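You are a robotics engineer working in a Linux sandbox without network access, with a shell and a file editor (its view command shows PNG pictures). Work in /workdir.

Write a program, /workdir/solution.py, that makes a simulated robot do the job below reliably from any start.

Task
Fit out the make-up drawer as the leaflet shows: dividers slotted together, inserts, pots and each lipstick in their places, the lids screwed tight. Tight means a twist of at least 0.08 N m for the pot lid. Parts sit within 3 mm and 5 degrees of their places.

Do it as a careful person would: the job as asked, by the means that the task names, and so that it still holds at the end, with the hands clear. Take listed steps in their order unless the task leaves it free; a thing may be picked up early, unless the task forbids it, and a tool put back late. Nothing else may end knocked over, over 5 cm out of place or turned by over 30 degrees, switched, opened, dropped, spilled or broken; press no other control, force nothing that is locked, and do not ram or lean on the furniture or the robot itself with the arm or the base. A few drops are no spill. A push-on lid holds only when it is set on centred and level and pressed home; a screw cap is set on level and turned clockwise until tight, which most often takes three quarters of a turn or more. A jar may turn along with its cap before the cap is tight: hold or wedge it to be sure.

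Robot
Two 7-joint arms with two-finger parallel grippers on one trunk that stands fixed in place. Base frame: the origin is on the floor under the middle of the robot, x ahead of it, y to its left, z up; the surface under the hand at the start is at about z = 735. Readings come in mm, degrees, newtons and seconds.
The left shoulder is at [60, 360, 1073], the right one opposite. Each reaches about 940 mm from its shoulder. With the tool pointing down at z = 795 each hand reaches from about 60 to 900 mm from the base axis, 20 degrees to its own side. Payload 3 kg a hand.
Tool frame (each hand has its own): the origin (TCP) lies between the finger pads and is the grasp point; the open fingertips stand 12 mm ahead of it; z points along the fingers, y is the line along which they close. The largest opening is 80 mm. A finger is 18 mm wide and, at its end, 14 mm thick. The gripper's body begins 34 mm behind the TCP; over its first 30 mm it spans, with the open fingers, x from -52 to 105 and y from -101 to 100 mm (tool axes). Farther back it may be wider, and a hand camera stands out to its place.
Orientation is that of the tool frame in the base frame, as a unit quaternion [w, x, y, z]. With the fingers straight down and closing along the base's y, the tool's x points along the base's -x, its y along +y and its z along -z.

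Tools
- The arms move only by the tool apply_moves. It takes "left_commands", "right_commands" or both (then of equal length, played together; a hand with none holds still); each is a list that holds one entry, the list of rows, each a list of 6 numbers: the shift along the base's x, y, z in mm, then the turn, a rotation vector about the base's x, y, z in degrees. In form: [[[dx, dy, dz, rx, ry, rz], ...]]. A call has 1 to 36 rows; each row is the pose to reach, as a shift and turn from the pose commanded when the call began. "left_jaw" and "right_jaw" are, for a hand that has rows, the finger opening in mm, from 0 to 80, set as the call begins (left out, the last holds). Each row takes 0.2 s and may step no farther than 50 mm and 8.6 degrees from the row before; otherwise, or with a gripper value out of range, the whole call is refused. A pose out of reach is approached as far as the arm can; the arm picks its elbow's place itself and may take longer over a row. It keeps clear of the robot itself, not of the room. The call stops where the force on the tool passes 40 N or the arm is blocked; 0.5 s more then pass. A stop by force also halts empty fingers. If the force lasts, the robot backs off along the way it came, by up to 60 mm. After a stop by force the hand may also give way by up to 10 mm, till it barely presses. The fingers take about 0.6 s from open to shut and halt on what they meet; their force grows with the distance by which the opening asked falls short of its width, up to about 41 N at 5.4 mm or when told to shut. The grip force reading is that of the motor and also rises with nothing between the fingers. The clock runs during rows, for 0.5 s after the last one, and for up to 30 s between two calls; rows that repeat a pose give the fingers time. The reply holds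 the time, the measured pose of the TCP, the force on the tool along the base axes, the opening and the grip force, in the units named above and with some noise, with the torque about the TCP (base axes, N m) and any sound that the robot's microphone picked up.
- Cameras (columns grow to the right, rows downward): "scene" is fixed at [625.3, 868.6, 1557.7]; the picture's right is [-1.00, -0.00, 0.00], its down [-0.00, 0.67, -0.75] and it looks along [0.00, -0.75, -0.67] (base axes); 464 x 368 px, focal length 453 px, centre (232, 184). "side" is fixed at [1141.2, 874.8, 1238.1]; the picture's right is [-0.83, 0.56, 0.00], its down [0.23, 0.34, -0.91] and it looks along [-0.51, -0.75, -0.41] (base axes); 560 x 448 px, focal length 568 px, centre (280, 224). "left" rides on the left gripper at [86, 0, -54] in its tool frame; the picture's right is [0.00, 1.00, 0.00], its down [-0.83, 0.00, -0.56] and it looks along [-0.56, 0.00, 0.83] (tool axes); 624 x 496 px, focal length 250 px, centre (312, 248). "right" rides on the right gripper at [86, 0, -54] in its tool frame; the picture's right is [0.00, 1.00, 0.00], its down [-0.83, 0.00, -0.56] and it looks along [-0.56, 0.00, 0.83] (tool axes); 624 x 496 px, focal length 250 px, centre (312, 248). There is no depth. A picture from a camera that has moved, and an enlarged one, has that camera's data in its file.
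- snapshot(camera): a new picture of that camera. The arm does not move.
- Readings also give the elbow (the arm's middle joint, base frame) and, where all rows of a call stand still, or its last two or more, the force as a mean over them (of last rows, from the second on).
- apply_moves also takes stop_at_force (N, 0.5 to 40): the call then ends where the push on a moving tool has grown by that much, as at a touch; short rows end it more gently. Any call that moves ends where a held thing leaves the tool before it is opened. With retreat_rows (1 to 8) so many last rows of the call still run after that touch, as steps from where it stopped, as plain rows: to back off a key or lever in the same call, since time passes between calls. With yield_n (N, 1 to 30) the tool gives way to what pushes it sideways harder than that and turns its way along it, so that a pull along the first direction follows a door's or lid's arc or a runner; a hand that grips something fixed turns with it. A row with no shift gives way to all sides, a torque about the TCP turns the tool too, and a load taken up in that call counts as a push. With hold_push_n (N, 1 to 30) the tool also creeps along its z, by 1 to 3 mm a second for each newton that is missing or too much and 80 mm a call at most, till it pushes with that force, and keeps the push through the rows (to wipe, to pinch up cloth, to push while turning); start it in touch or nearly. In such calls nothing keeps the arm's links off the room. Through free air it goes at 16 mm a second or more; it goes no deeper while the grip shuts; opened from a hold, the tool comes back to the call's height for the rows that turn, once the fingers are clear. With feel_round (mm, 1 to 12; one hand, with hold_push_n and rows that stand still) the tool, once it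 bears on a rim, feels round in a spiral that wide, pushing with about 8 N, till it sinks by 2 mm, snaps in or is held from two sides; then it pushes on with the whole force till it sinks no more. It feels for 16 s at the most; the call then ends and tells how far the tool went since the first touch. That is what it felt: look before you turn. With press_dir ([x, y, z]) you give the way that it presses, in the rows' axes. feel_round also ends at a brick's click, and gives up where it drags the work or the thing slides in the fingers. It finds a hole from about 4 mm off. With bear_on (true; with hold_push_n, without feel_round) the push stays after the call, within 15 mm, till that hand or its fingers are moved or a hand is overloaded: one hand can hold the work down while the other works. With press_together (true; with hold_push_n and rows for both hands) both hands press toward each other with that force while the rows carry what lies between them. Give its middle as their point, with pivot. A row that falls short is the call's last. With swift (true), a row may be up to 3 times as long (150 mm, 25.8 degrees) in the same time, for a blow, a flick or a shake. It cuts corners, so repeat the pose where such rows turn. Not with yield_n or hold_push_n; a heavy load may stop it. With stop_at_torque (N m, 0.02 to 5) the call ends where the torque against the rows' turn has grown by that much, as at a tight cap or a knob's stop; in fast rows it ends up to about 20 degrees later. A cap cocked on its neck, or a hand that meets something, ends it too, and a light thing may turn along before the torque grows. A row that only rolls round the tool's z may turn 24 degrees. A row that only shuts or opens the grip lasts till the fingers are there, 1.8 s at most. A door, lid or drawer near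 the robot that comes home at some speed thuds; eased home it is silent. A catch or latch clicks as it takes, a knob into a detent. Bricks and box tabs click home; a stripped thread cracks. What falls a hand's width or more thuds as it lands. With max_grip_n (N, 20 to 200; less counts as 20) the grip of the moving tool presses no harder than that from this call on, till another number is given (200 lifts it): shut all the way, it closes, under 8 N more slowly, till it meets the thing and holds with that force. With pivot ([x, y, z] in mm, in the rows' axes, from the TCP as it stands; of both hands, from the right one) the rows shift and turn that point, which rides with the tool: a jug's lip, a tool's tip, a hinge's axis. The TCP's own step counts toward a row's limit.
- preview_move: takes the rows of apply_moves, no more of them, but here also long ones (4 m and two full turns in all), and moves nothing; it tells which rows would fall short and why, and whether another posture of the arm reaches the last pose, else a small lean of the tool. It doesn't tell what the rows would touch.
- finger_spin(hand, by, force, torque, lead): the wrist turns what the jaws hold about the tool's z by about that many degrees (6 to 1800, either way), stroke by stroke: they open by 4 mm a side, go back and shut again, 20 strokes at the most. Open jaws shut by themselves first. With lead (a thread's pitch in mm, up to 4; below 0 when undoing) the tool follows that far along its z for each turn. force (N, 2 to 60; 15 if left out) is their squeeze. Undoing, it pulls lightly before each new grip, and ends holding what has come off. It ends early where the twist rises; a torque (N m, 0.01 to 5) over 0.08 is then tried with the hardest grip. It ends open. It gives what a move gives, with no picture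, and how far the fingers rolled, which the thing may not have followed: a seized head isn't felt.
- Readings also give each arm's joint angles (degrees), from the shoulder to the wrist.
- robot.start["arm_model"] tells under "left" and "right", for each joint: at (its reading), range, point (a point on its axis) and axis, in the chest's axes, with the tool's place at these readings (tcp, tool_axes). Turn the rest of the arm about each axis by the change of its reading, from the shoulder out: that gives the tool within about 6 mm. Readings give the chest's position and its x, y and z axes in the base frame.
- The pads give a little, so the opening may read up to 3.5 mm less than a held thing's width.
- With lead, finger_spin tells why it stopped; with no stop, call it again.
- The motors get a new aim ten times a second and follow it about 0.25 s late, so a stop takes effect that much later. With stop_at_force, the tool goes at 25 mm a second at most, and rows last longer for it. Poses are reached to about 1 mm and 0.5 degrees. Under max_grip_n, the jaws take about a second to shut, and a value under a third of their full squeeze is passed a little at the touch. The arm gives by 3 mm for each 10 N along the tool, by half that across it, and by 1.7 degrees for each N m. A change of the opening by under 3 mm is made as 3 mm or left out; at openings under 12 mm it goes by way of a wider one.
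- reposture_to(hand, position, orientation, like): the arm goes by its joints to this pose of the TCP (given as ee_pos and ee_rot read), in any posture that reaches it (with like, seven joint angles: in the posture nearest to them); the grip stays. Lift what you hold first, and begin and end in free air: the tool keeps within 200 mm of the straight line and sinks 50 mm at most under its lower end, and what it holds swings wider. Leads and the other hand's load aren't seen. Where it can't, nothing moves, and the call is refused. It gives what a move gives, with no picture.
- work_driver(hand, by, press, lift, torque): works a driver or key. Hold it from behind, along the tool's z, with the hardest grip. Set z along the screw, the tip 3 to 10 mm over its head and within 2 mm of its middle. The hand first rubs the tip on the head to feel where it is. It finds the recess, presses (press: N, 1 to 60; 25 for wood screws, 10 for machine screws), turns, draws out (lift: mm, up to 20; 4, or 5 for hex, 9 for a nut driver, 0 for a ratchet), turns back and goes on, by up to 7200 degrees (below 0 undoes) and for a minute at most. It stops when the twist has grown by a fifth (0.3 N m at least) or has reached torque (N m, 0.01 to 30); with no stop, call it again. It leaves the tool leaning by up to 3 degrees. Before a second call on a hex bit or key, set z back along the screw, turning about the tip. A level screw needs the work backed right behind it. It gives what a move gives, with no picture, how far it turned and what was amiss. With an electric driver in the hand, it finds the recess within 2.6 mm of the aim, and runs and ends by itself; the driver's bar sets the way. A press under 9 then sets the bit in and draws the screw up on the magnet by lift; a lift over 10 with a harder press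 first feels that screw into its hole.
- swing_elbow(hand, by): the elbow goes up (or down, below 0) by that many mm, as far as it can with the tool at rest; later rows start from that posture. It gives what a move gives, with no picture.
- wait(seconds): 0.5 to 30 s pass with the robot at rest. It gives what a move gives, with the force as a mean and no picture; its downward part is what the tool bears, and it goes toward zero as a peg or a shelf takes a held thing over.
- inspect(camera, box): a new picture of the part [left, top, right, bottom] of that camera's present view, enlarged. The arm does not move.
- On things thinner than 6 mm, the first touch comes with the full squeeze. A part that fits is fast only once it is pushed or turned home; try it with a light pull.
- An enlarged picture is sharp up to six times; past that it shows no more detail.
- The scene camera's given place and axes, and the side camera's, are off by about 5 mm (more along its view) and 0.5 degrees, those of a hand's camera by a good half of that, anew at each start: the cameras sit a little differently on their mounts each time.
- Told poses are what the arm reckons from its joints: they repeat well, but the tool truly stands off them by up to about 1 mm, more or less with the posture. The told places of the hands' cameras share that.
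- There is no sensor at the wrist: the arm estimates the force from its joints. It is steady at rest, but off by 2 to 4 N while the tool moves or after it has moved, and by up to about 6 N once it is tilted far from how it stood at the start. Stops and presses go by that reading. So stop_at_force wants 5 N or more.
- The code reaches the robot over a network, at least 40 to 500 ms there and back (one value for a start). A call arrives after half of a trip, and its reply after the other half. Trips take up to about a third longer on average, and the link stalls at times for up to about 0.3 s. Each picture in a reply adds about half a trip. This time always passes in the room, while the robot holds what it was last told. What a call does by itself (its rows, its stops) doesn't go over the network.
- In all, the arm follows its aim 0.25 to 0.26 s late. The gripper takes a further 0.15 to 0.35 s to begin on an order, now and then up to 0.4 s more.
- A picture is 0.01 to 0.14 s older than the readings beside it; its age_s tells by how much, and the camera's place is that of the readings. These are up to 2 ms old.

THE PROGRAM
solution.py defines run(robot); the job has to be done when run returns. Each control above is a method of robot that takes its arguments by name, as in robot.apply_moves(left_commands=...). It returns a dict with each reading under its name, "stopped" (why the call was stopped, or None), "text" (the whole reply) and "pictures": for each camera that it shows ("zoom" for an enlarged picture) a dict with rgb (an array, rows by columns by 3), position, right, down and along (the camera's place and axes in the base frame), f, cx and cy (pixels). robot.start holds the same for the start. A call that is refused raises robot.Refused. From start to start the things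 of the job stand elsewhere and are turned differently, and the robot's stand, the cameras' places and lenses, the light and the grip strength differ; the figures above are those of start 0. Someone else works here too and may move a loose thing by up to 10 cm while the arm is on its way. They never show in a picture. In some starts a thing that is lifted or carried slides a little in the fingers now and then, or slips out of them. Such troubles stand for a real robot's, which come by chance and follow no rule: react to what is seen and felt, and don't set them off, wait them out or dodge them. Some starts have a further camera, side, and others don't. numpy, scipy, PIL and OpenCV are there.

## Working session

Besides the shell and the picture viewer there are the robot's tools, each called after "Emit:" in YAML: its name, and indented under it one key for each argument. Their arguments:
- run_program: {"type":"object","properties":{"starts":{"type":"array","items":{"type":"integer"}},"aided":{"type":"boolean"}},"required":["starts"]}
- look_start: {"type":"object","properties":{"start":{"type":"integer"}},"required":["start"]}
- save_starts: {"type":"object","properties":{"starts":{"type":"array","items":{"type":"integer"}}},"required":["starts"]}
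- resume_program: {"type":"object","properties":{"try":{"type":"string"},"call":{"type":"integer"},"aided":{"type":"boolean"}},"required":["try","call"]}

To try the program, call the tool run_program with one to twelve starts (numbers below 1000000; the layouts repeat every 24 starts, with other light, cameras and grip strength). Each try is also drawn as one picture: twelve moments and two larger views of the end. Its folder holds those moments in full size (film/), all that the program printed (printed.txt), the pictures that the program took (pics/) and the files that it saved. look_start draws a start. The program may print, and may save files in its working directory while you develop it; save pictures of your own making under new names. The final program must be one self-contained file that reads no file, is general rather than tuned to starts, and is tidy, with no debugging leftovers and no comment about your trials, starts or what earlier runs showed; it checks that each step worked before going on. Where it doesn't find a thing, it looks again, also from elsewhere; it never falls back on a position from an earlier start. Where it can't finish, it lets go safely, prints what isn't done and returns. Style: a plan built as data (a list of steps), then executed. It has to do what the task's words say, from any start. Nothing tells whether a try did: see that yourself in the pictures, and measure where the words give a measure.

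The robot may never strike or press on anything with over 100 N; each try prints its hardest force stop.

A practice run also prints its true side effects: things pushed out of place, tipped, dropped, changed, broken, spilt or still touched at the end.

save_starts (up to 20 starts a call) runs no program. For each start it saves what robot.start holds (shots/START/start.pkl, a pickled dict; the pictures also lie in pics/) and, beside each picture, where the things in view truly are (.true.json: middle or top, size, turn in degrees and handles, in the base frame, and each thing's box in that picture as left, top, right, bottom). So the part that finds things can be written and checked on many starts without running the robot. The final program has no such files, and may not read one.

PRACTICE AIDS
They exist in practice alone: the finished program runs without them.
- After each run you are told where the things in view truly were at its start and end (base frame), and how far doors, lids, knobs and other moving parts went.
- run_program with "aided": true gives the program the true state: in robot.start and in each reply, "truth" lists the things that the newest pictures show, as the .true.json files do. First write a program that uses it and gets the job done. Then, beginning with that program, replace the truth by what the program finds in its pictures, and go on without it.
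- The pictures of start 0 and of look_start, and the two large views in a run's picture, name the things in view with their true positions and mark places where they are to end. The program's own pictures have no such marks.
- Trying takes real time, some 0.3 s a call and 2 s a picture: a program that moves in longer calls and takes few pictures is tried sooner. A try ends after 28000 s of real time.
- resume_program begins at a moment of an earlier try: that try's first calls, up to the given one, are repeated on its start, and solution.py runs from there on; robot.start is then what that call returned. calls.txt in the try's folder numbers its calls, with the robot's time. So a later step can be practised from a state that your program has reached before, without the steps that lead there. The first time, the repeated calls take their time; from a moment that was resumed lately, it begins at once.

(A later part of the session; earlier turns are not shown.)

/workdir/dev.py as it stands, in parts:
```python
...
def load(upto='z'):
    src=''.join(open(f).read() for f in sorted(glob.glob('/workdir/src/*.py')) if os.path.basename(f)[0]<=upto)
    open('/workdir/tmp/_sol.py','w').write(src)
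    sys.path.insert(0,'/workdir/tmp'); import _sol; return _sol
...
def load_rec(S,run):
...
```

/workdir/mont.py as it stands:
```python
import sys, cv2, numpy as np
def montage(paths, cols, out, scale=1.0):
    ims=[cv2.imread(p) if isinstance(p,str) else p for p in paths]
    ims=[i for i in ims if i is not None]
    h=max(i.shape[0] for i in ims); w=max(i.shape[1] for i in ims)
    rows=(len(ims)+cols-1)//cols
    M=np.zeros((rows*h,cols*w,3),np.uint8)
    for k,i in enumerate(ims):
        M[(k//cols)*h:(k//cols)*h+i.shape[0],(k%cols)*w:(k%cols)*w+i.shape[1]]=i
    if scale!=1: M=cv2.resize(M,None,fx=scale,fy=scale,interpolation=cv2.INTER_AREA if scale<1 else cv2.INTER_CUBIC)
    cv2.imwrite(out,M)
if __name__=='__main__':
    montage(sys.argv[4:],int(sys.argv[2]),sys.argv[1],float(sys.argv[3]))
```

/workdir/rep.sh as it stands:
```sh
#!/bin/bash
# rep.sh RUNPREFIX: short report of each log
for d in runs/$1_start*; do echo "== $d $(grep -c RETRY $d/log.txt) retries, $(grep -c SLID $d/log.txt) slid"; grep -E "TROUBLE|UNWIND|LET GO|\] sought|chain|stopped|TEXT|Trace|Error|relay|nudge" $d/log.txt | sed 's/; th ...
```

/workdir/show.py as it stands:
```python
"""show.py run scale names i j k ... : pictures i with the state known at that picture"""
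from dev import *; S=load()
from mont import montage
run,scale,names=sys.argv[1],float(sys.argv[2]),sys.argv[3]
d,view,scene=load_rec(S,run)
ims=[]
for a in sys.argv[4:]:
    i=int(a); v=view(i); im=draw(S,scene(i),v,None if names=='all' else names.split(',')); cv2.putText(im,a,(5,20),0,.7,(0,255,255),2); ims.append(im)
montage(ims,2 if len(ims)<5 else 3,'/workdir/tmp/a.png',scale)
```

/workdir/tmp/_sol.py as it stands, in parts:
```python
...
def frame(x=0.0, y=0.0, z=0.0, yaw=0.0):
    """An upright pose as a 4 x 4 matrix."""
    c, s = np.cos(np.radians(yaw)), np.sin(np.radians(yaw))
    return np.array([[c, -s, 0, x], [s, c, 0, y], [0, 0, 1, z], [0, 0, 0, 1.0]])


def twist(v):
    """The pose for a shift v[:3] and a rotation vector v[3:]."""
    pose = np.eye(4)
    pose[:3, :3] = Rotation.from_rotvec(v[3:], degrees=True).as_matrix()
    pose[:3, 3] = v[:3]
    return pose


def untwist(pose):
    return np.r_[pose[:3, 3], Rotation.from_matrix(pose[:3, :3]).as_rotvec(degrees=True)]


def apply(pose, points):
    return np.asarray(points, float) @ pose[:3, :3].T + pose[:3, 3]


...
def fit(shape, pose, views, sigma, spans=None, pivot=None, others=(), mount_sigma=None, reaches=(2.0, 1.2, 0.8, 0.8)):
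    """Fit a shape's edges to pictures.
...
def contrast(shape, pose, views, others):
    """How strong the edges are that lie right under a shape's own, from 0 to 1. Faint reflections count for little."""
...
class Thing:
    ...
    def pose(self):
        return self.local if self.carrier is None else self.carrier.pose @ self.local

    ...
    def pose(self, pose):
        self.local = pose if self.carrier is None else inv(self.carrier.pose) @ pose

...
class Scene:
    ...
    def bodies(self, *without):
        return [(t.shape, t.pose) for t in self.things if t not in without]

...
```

Emit:
run_program:
  starts: [37,21,39,40,41,42,43,44]

```text
start 37: the program ran to its end; ended at 2365 s after 1264 calls; force stops 0; side effects: none; picture: runs/056_start37/film.png
truly, at the start (base frame, mm): make-up drawer middle [713.0, 164.0, 769.0], turned -135.0 degrees; long divider middle [925.0, 429.0, 759.0], turned -40.0 degrees; long divider middle [902.0, 403.0, 759.0], turned -40.0 degrees; short divider middle [880.0, 376.0, 759.0], turned -40.0 degrees; short divider middle [857.0, 349.0, 759.0], turned -40.0 degrees; short divider middle [835.0, 322.0, 759.0], turned -40.0 degrees; lipstick stand middle [539.0, -104.0, 755.0], turned 47.0 degrees; ring pad middle [561.0, -3.0, 755.0], turned -139.0 degrees; pin caddy middle [470.0, 104.0, 754.0], turned 160.0 degrees; red lipstick middle [500.0, 23.0, 760.0], turned -40.0 degrees; orange lipstick middle [475.0, -136.0, 760.0], turned 155.0 degrees; black lipstick middle [326.0, 18.0, 760.0], turned 78.0 degrees; blue lipstick middle [416.0, 176.0, 760.0], turned 95.0 degrees; square pot middle [383.0, 72.0, 753.0], turned -142.0 degrees; square pot middle [459.0, -34.0, 753.0], turned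 -139.0 degrees; square pot middle [578.0, -219.0, 753.0], turned -136.0 degrees
truly, at the end (base frame, mm): make-up drawer middle [717.0, 171.0, 769.0], turned -136.0 degrees; long divider middle [710.0, 178.0, 755.0], turned 44.0 degrees; long divider middle [755.0, 133.0, 755.0], turned 44.0 degrees; short divider middle [687.0, 111.0, 755.0], turned -46.0 degrees; short divider middle [732.0, 155.0, 755.0], turned -46.0 degrees; short divider middle [778.0, 200.0, 755.0], turned -46.0 degrees; lipstick stand middle [797.0, 132.0, 761.0], turned -136.0 degrees; ring pad middle [709.0, 134.0, 761.0], turned -136.0 degrees; pin caddy middle [709.0, 224.0, 760.0], turned 135.0 degrees; red lipstick middle [798.0, 151.0, 772.0], turned -47.0 degrees; orange lipstick middle [777.0, 132.0, 772.0], turned -136.0 degrees; black lipstick middle [816.0, 131.0, 778.0], turned 132.0 degrees; blue lipstick middle [797.0, 113.0, 778.0], turned 134.0 degrees; square pot middle [845.0, 177.0, 759.0], turned -138.0 degrees; square pot middle [708.0, 43.0, 759.0], turned -137.0 degrees; square pot middle [756.0, 268.0, 759.0], turned -138.0 degrees
front left lid: something slipped out of the left hand
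left [] calls 1264 pics 362 time 1570 cpu 227 MB 388

start 21: the program ran to its end; ended at 2153 s after 1302 calls; force stops 0; side effects: none; picture: runs/056_start21/film.png
truly, at the start (base frame, mm): make-up drawer middle [670.0, 59.0, 769.0], turned -135.0 degrees; long divider middle [937.0, 313.0, 759.0], turned -48.0 degrees; long divider middle [911.0, 290.0, 759.0], turned -48.0 degrees; short divider middle [885.0, 266.0, 759.0], turned -48.0 degrees; short divider middle [859.0, 243.0, 759.0], turned -48.0 degrees; short divider middle [833.0, 219.0, 759.0], turned -48.0 degrees; lipstick stand middle [587.0, -184.0, 755.0], turned 38.0 degrees; ring pad middle [529.0, -117.0, 755.0], turned -134.0 degrees; pin caddy middle [476.0, -53.0, 754.0], turned -135.0 degrees; red lipstick middle [397.0, 78.0, 760.0], turned 5.0 degrees; orange lipstick middle [413.0, -71.0, 760.0], turned 162.0 degrees; black lipstick middle [428.0, 54.0, 760.0], turned -65.0 degrees; blue lipstick middle [399.0, 19.0, 760.0], turned 141.0 degrees; square pot middle [338.0, -35.0, 753.0], turned -135.0 degrees; square pot middle [390.0, -140.0, 753.0], turned -147.0 degrees; square pot middle [537.0, -267.0, 753.0], turned 27.0 degrees
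truly, at the end (base frame, mm): make-up drawer middle [683.0, 127.0, 769.0], turned -136.0 degrees; long divider middle [676.0, 134.0, 755.0], turned 44.0 degrees; long divider middle [720.0, 89.0, 755.0], turned 44.0 degrees; short divider middle [652.0, 67.0, 755.0], turned -46.0 degrees; short divider middle [697.0, 111.0, 755.0], turned -46.0 degrees; short divider middle [743.0, 156.0, 755.0], turned -46.0 degrees; lipstick stand middle [763.0, 88.0, 761.0], turned -137.0 degrees; ring pad middle [674.0, 89.0, 761.0], turned -136.0 degrees; pin caddy middle [674.0, 179.0, 760.0], turned -136.0 degrees; red lipstick middle [764.0, 107.0, 772.0], turned 43.0 degrees; orange lipstick middle [744.0, 88.0, 772.0], turned -136.0 degrees; black lipstick middle [782.0, 88.0, 778.0], turned -47.0 degrees; blue lipstick middle [762.0, 68.0, 778.0], turned 133.0 degrees; square pot middle [674.0, 0.0, 759.0], turned -137.0 degrees; square pot middle [809.0, 133.0, 759.0], turned -137.0 degrees; square pot middle [584.0, 90.0, 759.0], turned 42.0 degrees
drawer: the right camera does not make out the drawer
lipstick stand: something slipped out of the left hand
red lipstick: something slipped out of the left hand
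left [] calls 1302 pics 379 time 1477 cpu 247 MB 420

start 39: the program ran to its end; ended at 2352 s after 1238 calls; force stops 0; side effects: none; picture: runs/056_start39/film.png
truly, at the start (base frame, mm): make-up drawer middle [689.0, 32.0, 769.0], turned -128.0 degrees; long divider middle [902.0, 310.0, 759.0], turned -52.0 degrees; long divider middle [874.0, 288.0, 759.0], turned -52.0 degrees; short divider middle [846.0, 267.0, 759.0], turned -52.0 degrees; short divider middle [819.0, 245.0, 759.0], turned -52.0 degrees; short divider middle [791.0, 224.0, 759.0], turned -52.0 degrees; lipstick stand middle [705.0, -227.0, 755.0], turned -146.0 degrees; ring pad middle [529.0, -114.0, 755.0], turned -138.0 degrees; pin caddy middle [570.0, -209.0, 754.0], turned -163.0 degrees; red lipstick middle [383.0, 59.0, 760.0], turned 155.0 degrees; orange lipstick middle [421.0, -12.0, 760.0], turned -3.0 degrees; black lipstick middle [380.0, 6.0, 760.0], turned 82.0 degrees; blue lipstick middle [459.0, 98.0, 760.0], turned 67.0 degrees; square pot middle [306.0, -30.0, 753.0], turned 102.0 degrees; square pot middle [418.0, -98.0, 753.0], turned -149.0 degrees; square pot middle [469.0, -167.0, 753.0], turned -146.0 degrees
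truly, at the end (base frame, mm): make-up drawer middle [694.0, 31.0, 769.0], turned -128.0 degrees; long divider middle [686.0, 37.0, 755.0], turned -128.0 degrees; long divider middle [736.0, -2.0, 755.0], turned -128.0 degrees; short divider middle [672.0, -33.0, 755.0], turned -38.0 degrees; short divider middle [750.0, 68.0, 755.0], turned -38.0 degrees; short divider middle [711.0, 17.0, 755.0], turned -38.0 degrees; lipstick stand middle [779.0, 2.0, 761.0], turned -128.0 degrees; ring pad middle [690.0, -7.0, 761.0], turned -128.0 degrees; pin caddy middle [680.0, 81.0, 760.0], turned -129.0 degrees; red lipstick middle [778.0, 21.0, 772.0], turned 142.0 degrees; orange lipstick middle [760.0, 0.0, 772.0], turned 52.0 degrees; black lipstick middle [799.0, 5.0, 778.0], turned 142.0 degrees; blue lipstick middle [782.0, -17.0, 778.0], turned 52.0 degrees; square pot middle [819.0, 54.0, 759.0], turned 140.0 degrees; square pot middle [719.0, 132.0, 759.0], turned -128.0 degrees; square pot middle [600.0, -20.0, 759.0], turned -129.0 degrees
front left pot: something slipped out of the left hand
left [] calls 1238 pics 346 time 1523 cpu 221 MB 388

start 40: the program ran to its end; ended at 2324 s after 1224 calls; force stops 0; side effects: none; picture: runs/056_start40/film.png
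truly, at the start (base frame, mm): make-up drawer middle [704.0, 47.0, 769.0], turned -133.0 degrees; long divider middle [893.0, 328.0, 759.0], turned -40.0 degrees; long divider middle [871.0, 301.0, 759.0], turned -40.0 degrees; short divider middle [848.0, 274.0, 759.0], turned -40.0 degrees; short divider middle [826.0, 247.0, 759.0], turned -40.0 degrees; short divider middle [803.0, 221.0, 759.0], turned -40.0 degrees; lipstick stand middle [621.0, -184.0, 755.0], turned -45.0 degrees; ring pad middle [539.0, -69.0, 755.0], turned -130.0 degrees; pin caddy middle [446.0, -17.0, 754.0], turned 122.0 degrees; red lipstick middle [603.0, 188.0, 760.0], turned -94.0 degrees; orange lipstick middle [481.0, -147.0, 760.0], turned -40.0 degrees; black lipstick middle [378.0, -127.0, 760.0], turned -4.0 degrees; blue lipstick middle [400.0, 36.0, 760.0], turned -83.0 degrees; square pot middle [305.0, -48.0, 753.0], turned -126.0 degrees; square pot middle [521.0, -235.0, 753.0], turned 60.0 degrees; square pot middle [423.0, -182.0, 753.0], turned -138.0 degrees
truly, at the end (base frame, mm): make-up drawer middle [705.0, 49.0, 769.0], turned -134.0 degrees; long divider middle [698.0, 56.0, 755.0], turned -134.0 degrees; long divider middle [744.0, 12.0, 755.0], turned 46.0 degrees; short divider middle [677.0, -12.0, 755.0], turned -44.0 degrees; short divider middle [721.0, 34.0, 755.0], turned -44.0 degrees; short divider middle [765.0, 80.0, 755.0], turned -44.0 degrees; lipstick stand middle [788.0, 12.0, 761.0], turned -134.0 degrees; ring pad middle [699.0, 12.0, 761.0], turned -134.0 degrees; pin caddy middle [696.0, 101.0, 760.0], turned 136.0 degrees; red lipstick middle [788.0, 31.0, 772.0], turned -134.0 degrees; orange lipstick middle [768.0, 12.0,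 772.0], turned -45.0 degrees; black lipstick middle [807.0, 13.0, 778.0], turned 46.0 degrees; blue lipstick middle [788.0, -7.0, 778.0], turned -135.0 degrees; square pot middle [740.0, 147.0, 759.0], turned -46.0 degrees; square pot middle [607.0, 8.0, 759.0], turned 43.0 degrees; square pot middle [833.0, 59.0, 759.0], turned -136.0 degrees
left [] calls 1224 pics 349 time 1517 cpu 219 MB 368

start 41: the program ran to its end; ended at 2003 s after 1201 calls; force stops 0; side effects: none; picture: runs/056_start41/film.png
truly, at the start (base frame, mm): make-up drawer middle [670.0, 76.0, 769.0], turned -134.0 degrees; long divider middle [900.0, 326.0, 759.0], turned -30.0 degrees; long divider middle [882.0, 295.0, 759.0], turned -30.0 degrees; short divider middle [865.0, 265.0, 759.0], turned -30.0 degrees; short divider middle [848.0, 235.0, 759.0], turned -30.0 degrees; short divider middle [831.0, 204.0, 759.0], turned -30.0 degrees; lipstick stand middle [641.0, -328.0, 755.0], turned 55.0 degrees; ring pad middle [547.0, -98.0, 755.0], turned -107.0 degrees; pin caddy middle [478.0, -30.0, 754.0], turned 8.0 degrees; red lipstick middle [702.0, -139.0, 760.0], turned 173.0 degrees; orange lipstick middle [319.0, -128.0, 760.0], turned -53.0 degrees; black lipstick middle [413.0, 23.0, 760.0], turned 44.0 degrees; blue lipstick middle [364.0, 34.0, 760.0], turned -78.0 degrees; square pot middle [342.0, -45.0, 753.0], turned -155.0 degrees; square pot middle [401.0, -118.0, 753.0], turned 44.0 degrees; square pot middle [460.0, -165.0, 753.0], turned -137.0 degrees
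truly, at the end (base frame, mm): make-up drawer middle [666.0, 66.0, 769.0], turned -135.0 degrees; long divider middle [659.0, 74.0, 755.0], turned -135.0 degrees; long divider middle [704.0, 29.0, 755.0], turned -135.0 degrees; short divider middle [637.0, 6.0, 755.0], turned -45.0 degrees; short divider middle [681.0, 51.0, 755.0], turned -45.0 degrees; short divider middle [726.0, 96.0, 755.0], turned -45.0 degrees; lipstick stand middle [747.0, 28.0, 761.0], turned -134.0 degrees; ring pad middle [659.0, 29.0, 761.0], turned -135.0 degrees; pin caddy middle [657.0, 120.0, 760.0], turned 46.0 degrees; red lipstick middle [747.0, 48.0, 772.0], turned -133.0 degrees; orange lipstick middle [728.0, 28.0, 772.0], turned -44.0 degrees; black lipstick middle [766.0, 28.0, 778.0], turned 46.0 degrees; blue lipstick middle [749.0, 9.0, 778.0], turned -44.0 degrees; square pot middle [793.0, 75.0, 759.0], turned -137.0 degrees; square pot middle [703.0, 164.0, 759.0], turned 43.0 degrees; square pot middle [658.0, -62.0, 759.0], turned -137.0 degrees
front long divider: the long divider did not go in
left [] calls 1201 pics 345 time 1406 cpu 223 MB 386

start 42: the program ran to its end; ended at 2050 s after 1134 calls; force stops 0; side effects: none; picture: runs/056_start42/film.png
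truly, at the start (base frame, mm): make-up drawer middle [535.0, 414.0, 769.0], turned -95.0 degrees; long divider middle [516.0, 789.0, 759.0], turned -3.0 degrees; long divider middle [514.0, 754.0, 759.0], turned -3.0 degrees; short divider middle [512.0, 719.0, 759.0], turned -3.0 degrees; short divider middle [510.0, 684.0, 759.0], turned -3.0 degrees; short divider middle [508.0, 649.0, 759.0], turned -3.0 degrees; lipstick stand middle [618.0, 204.0, 755.0], turned -87.0 degrees; ring pad middle [645.0, 109.0, 755.0], turned 146.0 degrees; pin caddy middle [530.0, 207.0, 754.0], turned -91.0 degrees; red lipstick middle [705.0, 177.0, 760.0], turned 57.0 degrees; orange lipstick middle [376.0, 216.0, 760.0], turned -88.0 degrees; black lipstick middle [345.0, 178.0, 760.0], turned 30.0 degrees; blue lipstick middle [360.0, 52.0, 760.0], turned 129.0 degrees; square pot middle [346.0, 114.0, 753.0], turned -171.0 degrees; square pot middle [427.0, 77.0, 753.0], turned -85.0 degrees; square pot middle [520.0, 116.0, 753.0], turned -68.0 degrees
truly, at the end (base frame, mm): make-up drawer middle [540.0, 420.0, 769.0], turned -98.0 degrees; long divider middle [529.0, 422.0, 755.0], turned -98.0 degrees; long divider middle [592.0, 413.0, 755.0], turned -98.0 degrees; short divider middle [569.0, 481.0, 755.0], turned -8.0 degrees; short divider middle [560.0, 418.0, 755.0], turned -7.0 degrees; short divider middle [552.0, 354.0, 755.0], turned -8.0 degrees; lipstick stand middle [492.0, 396.0, 761.0], turned 82.0 degrees; ring pad middle [565.0, 450.0, 761.0], turned -98.0 degrees; pin caddy middle [620.0, 379.0, 760.0], turned -97.0 degrees; red lipstick middle [504.0, 380.0, 772.0], turned 82.0 degrees; orange lipstick middle [507.0, 408.0, 772.0], turned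 -9.0 degrees; black lipstick middle [477.0, 385.0, 778.0], turned 82.0 degrees; blue lipstick middle [480.0, 411.0, 778.0], turned 172.0 degrees; square pot middle [510.0, 521.0, 759.0], turned -99.0 degrees; square pot middle [612.0, 314.0, 759.0], turned -100.0 degrees; square pot middle [485.0, 330.0, 759.0], turned -10.0 degrees
back right lid: the fingers did not get hold of the lid
left [] calls 1134 pics 329 time 1367 cpu 209 MB 372

start 43: the program ran to its end; ended at 2334 s after 1131 calls; force stops 1, the hardest at 40 N; side effects: none; picture: runs/056_start43/film.png
truly, at the start (base frame, mm): make-up drawer middle [526.0, 443.0, 769.0], turned -90.0 degrees; long divider middle [645.0, 798.0, 759.0], turned -16.0 degrees; long divider middle [635.0, 764.0, 759.0], turned -16.0 degrees; short divider middle [625.0, 730.0, 759.0], turned -16.0 degrees; short divider middle [616.0, 697.0, 759.0], turned -16.0 degrees; short divider middle [606.0, 663.0, 759.0], turned -16.0 degrees; lipstick stand middle [669.0, 249.0, 755.0], turned -89.0 degrees; ring pad middle [381.0, 241.0, 755.0], turned 85.0 degrees; pin caddy middle [465.0, 246.0, 754.0], turned -90.0 degrees; red lipstick middle [319.0, 321.0, 760.0], turned 172.0 degrees; orange lipstick middle [589.0, 163.0, 760.0], turned -27.0 degrees; black lipstick middle [391.0, 104.0, 760.0], turned 100.0 degrees; blue lipstick middle [584.0, 112.0, 760.0], turned 122.0 degrees; square pot middle [363.0, 159.0, 753.0], turned -92.0 degrees; square pot middle [466.0, 154.0, 753.0], turned -96.0 degrees; square pot middle [554.0, 239.0, 753.0], turned -87.0 degrees
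truly, at the end (base frame, mm): make-up drawer middle [532.0, 453.0, 769.0], turned -92.0 degrees; long divider middle [585.0, 451.0, 755.0], turned -92.0 degrees; long divider middle [522.0, 453.0, 755.0], turned -92.0 degrees; short divider middle [552.0, 389.0, 755.0], turned -2.0 degrees; short divider middle [553.0, 452.0, 755.0], turned -1.0 degrees; short divider middle [555.0, 516.0, 755.0], turned -2.0 degrees; lipstick stand middle [617.0, 483.0, 761.0], turned -92.0 degrees; ring pad middle [552.0, 420.0, 761.0], turned 89.0 degrees; pin caddy middle [489.0, 484.0, 760.0], turned -91.0 degrees; red lipstick middle [604.0, 497.0, 772.0], turned 178.0 degrees; orange lipstick middle [603.0, 469.0, 772.0], turned -2.0 degrees; black lipstick middle [632.0, 496.0, 778.0], turned 178.0 degrees; blue lipstick middle [630.0, 469.0, 778.0], turned 178.0 degrees; square pot middle [487.0, 358.0, 759.0], turned -93.0 degrees; square pot middle [491.0, 550.0, 759.0], turned -94.0 degrees; square pot middle [613.0, 354.0, 759.0], turned -94.0 degrees
back left pot: not where it was: pot
left [] calls 1131 pics 330 time 1458 cpu 216 MB 394

start 44: the program ran to its end; ended at 2318 s after 1201 calls; force stops 0; side effects: none; picture: runs/056_start44/film.png
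truly, at the start (base frame, mm): make-up drawer middle [688.0, 121.0, 769.0], turned -137.0 degrees; long divider middle [923.0, 358.0, 759.0], turned -45.0 degrees; long divider middle [898.0, 334.0, 759.0], turned -45.0 degrees; short divider middle [873.0, 309.0, 759.0], turned -45.0 degrees; short divider middle [848.0, 284.0, 759.0], turned -45.0 degrees; short divider middle [824.0, 259.0, 759.0], turned -45.0 degrees; lipstick stand middle [636.0, -132.0, 755.0], turned 157.0 degrees; ring pad middle [572.0, -58.0, 755.0], turned -46.0 degrees; pin caddy middle [438.0, -1.0, 754.0], turned -55.0 degrees; red lipstick middle [279.0, -5.0, 760.0], turned -34.0 degrees; orange lipstick middle [724.0, -206.0, 760.0], turned -18.0 degrees; black lipstick middle [414.0, 112.0, 760.0], turned -59.0 degrees; blue lipstick middle [428.0, 72.0, 760.0], turned -51.0 degrees; square pot middle [333.0, 24.0, 753.0], turned -138.0 degrees; square pot middle [375.0, -48.0, 753.0], turned -39.0 degrees; square pot middle [431.0, -113.0, 753.0], turned 82.0 degrees
truly, at the end (base frame, mm): make-up drawer middle [691.0, 121.0, 769.0], turned -138.0 degrees; long divider middle [685.0, 129.0, 755.0], turned 42.0 degrees; long divider middle [727.0, 82.0, 755.0], turned 42.0 degrees; short divider middle [659.0, 63.0, 755.0], turned -48.0 degrees; short divider middle [705.0, 105.0, 755.0], turned -48.0 degrees; short divider middle [753.0, 148.0, 755.0], turned -48.0 degrees; lipstick stand middle [770.0, 80.0, 761.0], turned -138.0 degrees; ring pad middle [681.0, 85.0, 761.0], turned 42.0 degrees; pin caddy middle [686.0, 173.0, 760.0], turned 42.0 degrees; red lipstick middle [771.0, 99.0, 772.0], turned 42.0 degrees; orange lipstick middle [751.0, 81.0, 772.0], turned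 -48.0 degrees; black lipstick middle [789.0, 79.0, 778.0], turned -49.0 degrees; blue lipstick middle [769.0, 61.0, 778.0], turned -48.0 degrees; square pot middle [677.0, -5.0, 759.0], turned -138.0 degrees; square pot middle [591.0, 88.0, 759.0], turned -50.0 degrees; square pot middle [818.0, 122.0, 759.0], turned 131.0 degrees
left [] calls 1201 pics 351 time 1504 cpu 214 MB 373
```

```bash
cd /workdir; ./rep.sh 056 170 14; cat runs/056_start43/printed.txt | head -5; grep -h "rim " runs/056_start*/log.txt | awk '{print $3}' | sort -n | tr '\n' ' '
```

```text
== runs/056_start21 0 retries, 4 slid
[79/22] TROUBLE drawer the right camera does not make out the drawer
[419/122]    stopped: stopped in row 4 (left hand): the held thing left the tool
[419/122] TROUBLE lipstick stand something slipped out of the left hand
[423/122] LET GO lipstick stand [ 586.88 -182.93   83.9 ]
[438/126] sought lipstick stand 0.57 1186 tilt 0 lean 0 [26.49 14.02 19.85] in drawer [246.67 142.31  20.1 ]
[480/140]    stopped: stopped in row 6 (left hand): the held thing left the tool
[480/140] TROUBLE red lipstick something slipped out of the left hand
[484/140] LET GO red lipstick [577.43  88.57  84.6 ]
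[497/144] sought red lipstick 0.82 459 tilt 87 lean 4 [-113.18  -69.66    8.51] in drawer [222.79 -96.79   8.5 ]
[500/144] chain 3.92 [('right', array([0., 1., 0.]), array([ 0.,  8., 11.]), -7), ('left', array([0., 0., 1.]), array([ 0.,  0., 43.]), 0)]
== runs/056_start37 0 retries, 4 slid
[957/289]    stopped: stopped in row 6 (left hand): the held thing left the tool
[957/289] TROUBLE front left lid something slipped out of the left hand
[961/289] LET GO lid [686.72 378.71  25.1 ]
[974/293] sought lid 0.95 220 tilt 0 lean 0 [-0.29 -1.62  7.3 ] in drawer [-130.92 -188.74    7.51]
== runs/056_start39 0 retries, 1 slid
[525/169]    stopped: stopped in row 5 (left hand): the held thing left the tool
[525/169] TROUBLE front left pot something slipped out of the left hand
[529/169] LET GO pot [417.48 -98.51  24.3 ]
[544/173] sought pot 0.83 716 tilt 0 lean 0 [-0.94  3.57 18.  ] in drawer [ 266.55 -158.49   17.62]
== runs/056_start40 0 retries, 2 slid
== runs/056_start41 1 retries, 3 slid
[153/41] TROUBLE front long divider the long divider did not go in
[175/45] UNWIND left
[188/45] LET GO long divider [904.09 324.73  39.57]
[201/49] sought long divider 0.9 569 tilt 0 lean 0 [ 6.03 -3.94 24.13] in drawer [-355.87  -25.19   24.13]
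== runs/056_start42 0 retries, 0 slid
[703/223] TROUBLE back right lid the fingers did not get hold of the lid
== runs/056_start43 0 retries, 0 slid
[455/149] TROUBLE back left pot not where it was: pot
[468/153] sought pot 0.9 674 tilt 0 lean 0 [-76.5   -5.61  18.  ] in drawer [303.72 123.02  17.01]
[684/223]    stopped: stopped in row 3 (left hand): the force on the tool passed its limit at 40 N 
== runs/056_start44 1 retries, 0 slid
back left pot: not where it was: pot
left [] calls 1131 pics 330 time 1458 cpu 216 MB 394
-0.82 -0.77 -0.74 -0.64 -0.62 -0.61 -0.57 -0.54 -0.54 -0.52 -0.47 -0.42 -0.42 -0.33 -0.29 -0.23 -0.22 -0.19 -0.13 -0.13 -0.12 -0.11 -0.05 -0.05 0.02 0.07 0.1 0.16 0.17 0.18 0.2 0.22 0.25 0.26 0.28 0.31 0.31 0.39 1.25 1.55 3.68 
```

```bash
cd /workdir; L(){ awk -F'[][/]' -v a=$2 -v b=$3 '$2>=a && $2<=b' runs/$1/log.txt | cut -c1-${4:-190}; }; L 056_start43 665 700; echo; L 056_start41 118 215; echo; L 056_start42 690 720; echo; grep -B8 -A8 RETRY runs/056_start44/log.txt | cut -c1-190
```

```text
[669/220] host drawer [ 0.16 -0.06 -0.06  0.21  0.02 -0.05] 0.9 470
[670/221] pot [-0.24 -0.41  0.26 -0.21 -0.03 -5.63] 0.98 129
[674/221] rub left 0 -22 24 off [ 2.11 -0.99] [-2.5 -3.7 24.5]
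[679/222] host drawer [-0.    0.11  0.15  0.18 -0.01 -0.01] 0.9 465
[680/223] pot [-0.18 -0.63  0.16 -0.18 -0.   -5.35] 0.98 127
[684/223]    stopped: stopped in row 3 (left hand): the force on the tool passed its limit at 40 N (the readings are from after the stop); the commanded pose is now the measured one
[684/223] rub left 0 -22 24 off [1.   1.05] [-0.9 -1.9  4.7]
[689/224] host drawer [-0.08  0.1  -0.11  0.18 -0.02 -0.01] 0.9 459
[690/225] pot [-0.26 -0.02  0.33 -0.18  0.01 -5.5 ] 0.98 128
[694/225] rub left 0 -22 24 off [ 1.74 -0.23] [-3.7 -4.2 25.1]
[695/225] == mark s20
[695/225] #### STEP 20 back left lid centre cpu 164 MB 366 929
[699/226] host drawer [ 0.04  0.07 -0.04  0.17 -0.02 -0.01] 0.86 466
[700/227] pot [-0.13 -0.4   0.3  -0.17  0.01 -5.78] 0.97 129

[118/31] pressed -0.09
[121/33] host drawer [-0.04 -0.07 -0.2   0.16  0.01  0.01] 0.96 1332
[121/33] check long divider [-0.21 -0.2   0.37 -0.01  0.03 -0.11] 0.97 324
[121/33] == mark s2
[121/33] #### STEP 2 front long divider fit_in cpu 43 MB 341 212
[122/33] way long divider left cost 6.64 at [-45.46   0.    24.31] pitch 7 stretch [698, 608] 13. 13 8.
[124/34] host rack [-0.34 -0.13  0.2  -0.09 -0.02 -0.09] 0.9 1129
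[124/34] relook long divider [-0.06  0.04  0.    0.   -0.    0.03] 0.96 310
[125/35]   watch []
[127/36] host rack [-0.1   0.24  0.2  -0.02 -0.04  0.01] 0.92 864
[127/36] relook long divider [-0.06  0.04  0.   -0.   -0.    0.01] 0.94 267
[128/36] grip long divider [-0.31  0.92  0.09  0.07  0.14  0.12]
[135/38] load  [-0.    0.13  0.28  0.    0.34  0.05] 0.34 0.26 356 2.5
[135/38] host drawer [ 0.13  0.09 -0.06  0.04  0.01 -0.11] 0.94 2009
[143/38] rim -0.61 [-0.9  0.7  0. ]
[146/40] load  [ 0.   -0.06 -0.05 -0.    0.09 -0.23] 0.67 0.39 352 2.5
[146/40] host drawer [ 5.45  0.19 -0.15  0.02 -0.   -0.2 ] 0.73 1660
[147/41] host sought [10.03  0.18  0.06 -0.04 -0.01 -0.24] 0.93 865
[148/41] groove [ 0.   -0.08  0.    0.    0.    0.02] 1. 76
[148/41] miss [-9.53  7.92  3.01  0.04  0.1   0.33] [ 0.46  0.15 -0.05] 3
[149/41] miss [-0.41 -0.47  0.16  0.26 -0.1  -0.53] [0.15 0.32 0.07] 4
[150/41] miss [-0.62  0.22  0.12 -0.22  0.09  0.42] [0.32 0.35 0.15] 5
[151/41] miss [-0.04  0.01 -0.22 -0.03 -0.11 -0.03] [ 0.08  0.03 -0.26] 6
[152/41] down 37.18 [-0.33  0.16 37.18 -0.03 -0.11 -0.03] [ 0.  -0.9  1.8]
[152/41] RETRY
[153/41] TROUBLE front long divider the long divider did not go in
[159/43] load SLID [ 0.   -0.12 -0.05  0.01 -0.05 -0.27] 0.42 0.25 [-0.62  0.04  0.92 -0.02 -7.63 -0.05] 0.68 0.42 296 2.5
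[159/43] host rack [ 0.08  0.54  0.28 -0.02 -0.01 -0.15] 0.9 1431
[167/45] load SLID [ 0.   -0.3   0.    0.02  0.04  0.08] 0.48 0.33 [ 0.78 -0.2  -0.21  0.03 -9.4  -0.24] 0.71 0.46 250 2.7
[167/45] host rack [ 0.15 -0.08  0.08  0.04 -0.    0.01] 0.9 1476
[168/45]   short left [-1.41 -2.12 -0.29] [-2.23 -0.22 -2.41]
[169/45]   short left [-1.11 -1.85 -0.3 ] [-3.43  0.18 -0.71]
[170/45]   short left [-0.85 -1.32 -0.3 ] [-5.43  0.28 -2.01]
[173/45]   short left [-0.85 -1.32 -0.3 ] [-4.93  0.48  0.7 ]
[174/45]   short left [-0.47 -0.95  0.14] [-6.53  0.28  0.5 ]
[175/45]   short left [-0.47 -0.95  0.14] [-6.53  0.18  0.5 ]
[175/45] UNWIND left
[176/45]   short left [-0.06 -0.23  0.02] [  -2.6    0.5 -176. ]
[177/45]   short left [ 0.02 -0.37  0.01] [  -5.     0.5 -147.6]
[178/45]   short left [-0.01 -0.48  0.01] [  -5.6    1.  -139.1]
[181/45]   short left [-0.23 -0.19  0.62] [-9.13  3.08  4.67]
[182/45]   short left [-0.19 -0.09  0.74] [-9.43  3.08  4.17]
[183/45]   short left [-0.19 -0.09  0.74] [-9.53  2.98  2.97]
[188/45] LET GO long divider [904.09 324.73  39.57]
[189/45] #### STEP 2 front long divider fit_in cpu 50 MB 341 276
[192/46] host drawer [ 4.54 -0.24 -0.04  0.09  0.01 -0.2 ] 0.87 1140
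[201/49]   watch [('lid', 0.86, 217), ('lid', 0.83, 101)]
[201/49] sought long divider 0.9 569 tilt 0 lean 0 [ 6.03 -3.94 24.13] in drawer [-355.87  -25.19   24.13] in rack [ 7.19 70.27 24.  ]
[202/49] way long divider left cost 7.01 at [-45.46   0.    24.31] pitch 7 stretch [706, 603] 13. 13 8.
[204/50] host rack [-0.33 -0.08  0.15 -0.12 -0.05  0.07] 0.84 1128
[204/50] relook long divider [ 0.01  0.22  0.   -0.   -0.    0.11] 0.9 311
[205/51]   watch []
[207/52] host rack [-0.02  0.15  0.1  -0.02 -0.05 -0.08] 0.92 872
[207/52] relook long divider [-0.02  0.09  0.   -0.   -0.    0.02] 0.96 270
[209/52] grip long divider [-0.03 -0.67 -0.95 -0.01  0.4  -0.01]

[690/220] pot [-0.64 -0.67 -0.64 -0.17 -0.02 -2.41] 0.92 96
[690/220] == mark s21
[690/220] #### STEP 21 back right lid fit_in cpu 151 MB 341 861
[691/220] way lid left cost 1.16 at [-0.  -5.  14.8] pitch 0 stretch [341, 390] 49. 43. 0.
[696/221] relook lid [ 0.71  1.65  0.    0.   -0.   -0.  ] 0.96 72
[697/222]   watch []
[699/223] relook lid [-0.13 -0.03  0.   -0.   -0.    0.  ] 0.97 72
[701/223] grip lid [-0.77 -1.28 -3.9  -0.    0.16 -0.  ]
[703/223] TROUBLE back right lid the fingers did not get hold of the lid
[704/223] #### STEP 21 back right lid fit_in cpu 153 MB 341 877
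[707/224] host drawer [-0.16 -0.77  0.13 -0.17  0.17 -0.13] 0.75 1363
[708/224] way lid left cost 1.39 at [-3.54 -3.54 14.8 ] pitch 0 stretch [337, 390] 49. 43. 0.
[712/225] relook lid [-0.18  0.07  0.    0.   -0.   -0.  ] 1. 72
[713/226]   watch []
[715/227] relook lid [-0.06 -0.04  0.   -0.    0.   -0.  ] 0.96 72
[717/227] grip lid [ 0.36 -0.52  0.2   0.02  0.26  0.23]

[797/252] miss [-0.46 -0.95  0.06  0.39 -0.27  1.08] [-0.31  0.36  0.14] 2
[800/254] load  [-1.04 -0.46  0.54 -0.07  0.31  0.03] 1. 0.64 104 38.8
[800/254] host pot [-2.09  0.36 -0.06  0.01  0.01  1.55] 0.86 49
[800/254] miss [ 1.54  1.24  0.63 -0.18  0.18 -1.49] [-0.63  0.32  0.06] 3
[803/256] load  [-1.04 -0.46  0.55 -0.09  0.29  0.02] 0.98 0.65 104 38.8
[803/256] host pot [ 0.14  0.74 -0.01 -0.   -0.    0.15] 0.77 52
[803/256] miss [ 0.31 -0.27  0.45 -0.24 -0.29 -0.31] [-0.78  0.75  0.07] 4
[804/256] down 5.85 [-1.08  0.5   5.85 -0.03 -0.4  -0.39] [-1.8 -0.1 -1.3]
[804/256] RETRY
[807/258] load  [-0.94 -0.45  0.52 -0.01  0.46  0.03] 0.98 0.63 103 38.8
[807/258] host pot [ 0.32 -5.04  0.   -0.   -0.02 -0.11] 0.94 84
[807/258] miss [-3.83  3.35  3.56 -0.06  0.13 -0.19] [-0.34  0.49  0.16] 2
[810/260] load  [-1.05 -0.43  0.62 -0.07  0.49  0.04] 1. 0.64 95 38.5
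[810/260] host pot [-0.07 -0.04 -0.23 -0.01 -0.01 -0.02] 0.95 78
[810/260] miss [-0.54  0.09 -0.11 -0.01  0.18 -0.16] [-0.8   0.24 -0.26] 3
[811/260] down 0.83 [-0.63  0.76  0.83  0.17 -0.08 -0.08] [-1.7 -0.8  4.9]
[813/260]   short left [ 0. -0. -0.] [-0.5  0.4 -4. ]
```

```bash
cd /workdir; python3 show.py 056_start41 0.7 'long divider,drawer' 36 37 38 39 40 41; sed -n 128,155p runs/056_start41/calls.txt | tr '\n' ';'
```

```text
128 204.7 s apply_moves;129 206.7 s apply_moves;130 208.4 s apply_moves;131 210.0 s apply_moves;132 213.8 s apply_moves;133 215.2 s apply_moves;134 215.2 s snapshot;135 215.3 s inspect;136 217.4 s apply_moves;137 221.2 s apply_moves;138 222.6 s apply_moves;139 223.8 s apply_moves;140 227.5 s apply_moves;141 228.7 s apply_moves;142 229.8 s apply_moves;143 234.4 s apply_moves;144 236.0 s apply_moves;145 236.1 s snapshot;146 236.2 s inspect;147 237.2 s snapshot;148 238.9 s apply_moves;149 241.4 s apply_moves;150 243.6 s apply_moves;151 245.8 s apply_moves;152 247.7 s apply_moves;153 250.4 s apply_moves;154 252.0 s apply_moves;155 253.4 s apply_moves;
```

View /workdir/tmp/a.png

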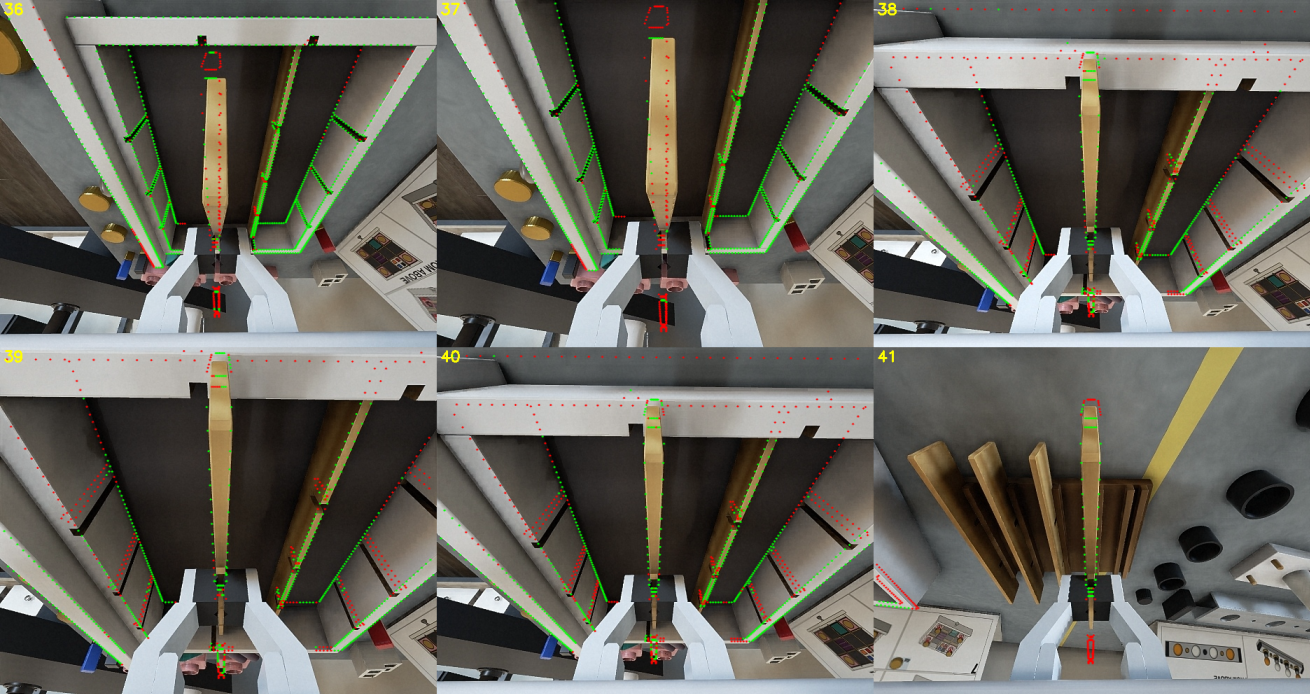

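```bash
cd /workdir; cat t35.py; cat > t47.py <<'EOF'
from dev import *; S=load()
from numpy.linalg import inv
import sys
def wide(run,i):
    d,view,scene=load_rec(S,run)
    sc=scene(i); views=[view(i),view(i+1)]
    arm=sc.arms[d['rec'][i]['side']=='right']; arm.pose=d['rec'][i]['tool']
    th=sc.load(arm); start=arm.pose@th.gripped
    pivot=S.frame(*arm.pose[:3,3])@S.frame(*-start[:3,3])@start
    others=sc.bodies(th)
    res=[]
    for tilt in range(-60,61,4):
        for down in (0,5,10):
            p=pivot@S.twist([0,0,-down,0,tilt,0])@inv(pivot)@start
            f=S.fit(th.shape,p,views,[1,.7,2.5,.2,2.5,.5],[0,1,2.5,0,2,0],pivot,others)
            res.append((S.contrast(th.shape,f.pose,views,others),f.score,f.count,S.untwist(inv(pivot)@f.pose@inv(start)@pivot)))
    res.sort(key=lambda r:-r[0])
    print(run,i,'camera at x',S.apply(inv(pivot),views[0].eye))
    for r in res[:6]: print('  ',round(r[0],3),round(r[1],2),r[2],r[3])
for a in sys.argv[1:]:
    run,i=a.split(':'); wide(run,int(i))
EOF
python3 t47.py 056_start41:36 055_start37:26 056_start41:38 056_start41:41
```

```text
"""collect in-hand sightings -> tmp/inhand.pkl"""
from dev import *; S=load(); import re
out=[]
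for run in sys.argv[1:]:
    d,view,scene=load_rec(S,run)
    L=open(f'runs/{run}/log.txt').read().splitlines()
    first={}
    for l in L:
        m=re.match(r'\[(\d+)/(\d+)\] load',l)
        if not m: continue
        n=int(m[2]); call=int(m[1]); idx=[i for i in (n-2,n-1) if d['rec'][i]['call']>=call-1]
        st=d['rec'][n-1]['state']; k=[i for i,t in enumerate(st['things']) if isinstance(t[2],str)][0]
        key=(k,st['things'][k][0]); g=first.setdefault(key,st['gripped'][k])
        out.append(dict(run=run,idx=idx,k=k,name=st['things'][k][0],gripped=g,state=st,recs=[{a:b for a,b in d['rec'][i].items() if a!='state'} for i in idx]))
pickle.dump(out,open('tmp/inhand.pkl','wb')); from collections import Counter; print(Counter(o['name'] for o in out))
056_start41 36 camera at x [-91.52   0.19  41.41]
   0.679 0.9 210 [ 1.98 -0.47 -5.22  0.01 24.53 -0.01]
   0.65 0.75 76 [ 0.02  0.55 -7.5   0.01 28.53 -0.04]
   0.638 0.79 76 [-0.08 -0.44 -7.75 -0.01 28.75  0.01]
   0.601 0.82 76 [ 0.91  0.78 -2.67 -0.   25.45  0.11]
   0.561 0.75 60 [-1.01  0.53 -5.77  0.04 29.52 -0.09]
   0.552 0.61 76 [ -0.07  -0.23 -11.44  -0.02  29.9    0.14]
055_start37 26 camera at x [-99.58   1.94  30.58]
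   0.594 0.89 176 [  0.82  -0.9  -11.42  -0.04  26.77  -0.26]
   0.589 0.88 267 [ -0.02  -0.79 -10.75  -0.24  33.36  -0.13]
   0.589 0.8 186 [ 1.15 -0.72 -1.6  -0.04 19.65 -0.11]
   0.578 0.79 218 [ 0.5  -0.73 -5.29 -0.09 24.19 -0.07]
   0.577 0.75 218 [ 0.93 -0.72 -3.87 -0.09 23.13 -0.05]
   0.568 0.79 204 [ 0.38 -0.71 -2.82 -0.06 19.83 -0.09]
056_start41 38 camera at x [-91.71   0.5   40.99]
   0.56 0.79 222 [  0.31   0.07 -12.1    0.    11.08  -0.09]
   0.557 0.7 80 [-0.78 -0.57 -6.83  0.02 28.59  0.02]
   0.549 0.74 76 [ 0.48 -0.54 -1.29  0.01 24.6  -0.  ]
   0.549 0.65 268 [-0.24 -0.13 -2.83 -0.03 -9.48 -0.32]
   0.545 0.69 280 [-0.07 -0.1  -3.81 -0.02 -7.18 -0.27]
   0.543 0.74 274 [-0.18 -0.15 -1.09 -0.01 -6.99 -0.22]
056_start41 41 camera at x [-91.71   0.5   40.99]
   0.481 0.79 28 [-0.07 -0.95  1.34  0.02 30.99 -0.03]
   0.476 0.87 30 [-0.43 -0.91  2.77  0.02 29.26 -0.03]
   0.451 0.64 238 [  2.6   -0.09 -13.67   0.02  17.34  -0.08]
   0.449 0.47 182 [ -1.96   1.05 -11.07  -0.15  48.11   0.95]
   0.448 0.75 60 [ 0.3  -0.07 -8.54 -0.05 29.89  0.12]
   0.447 0.75 236 [  1.52  -0.01 -12.74   0.02  10.68  -0.18]
```

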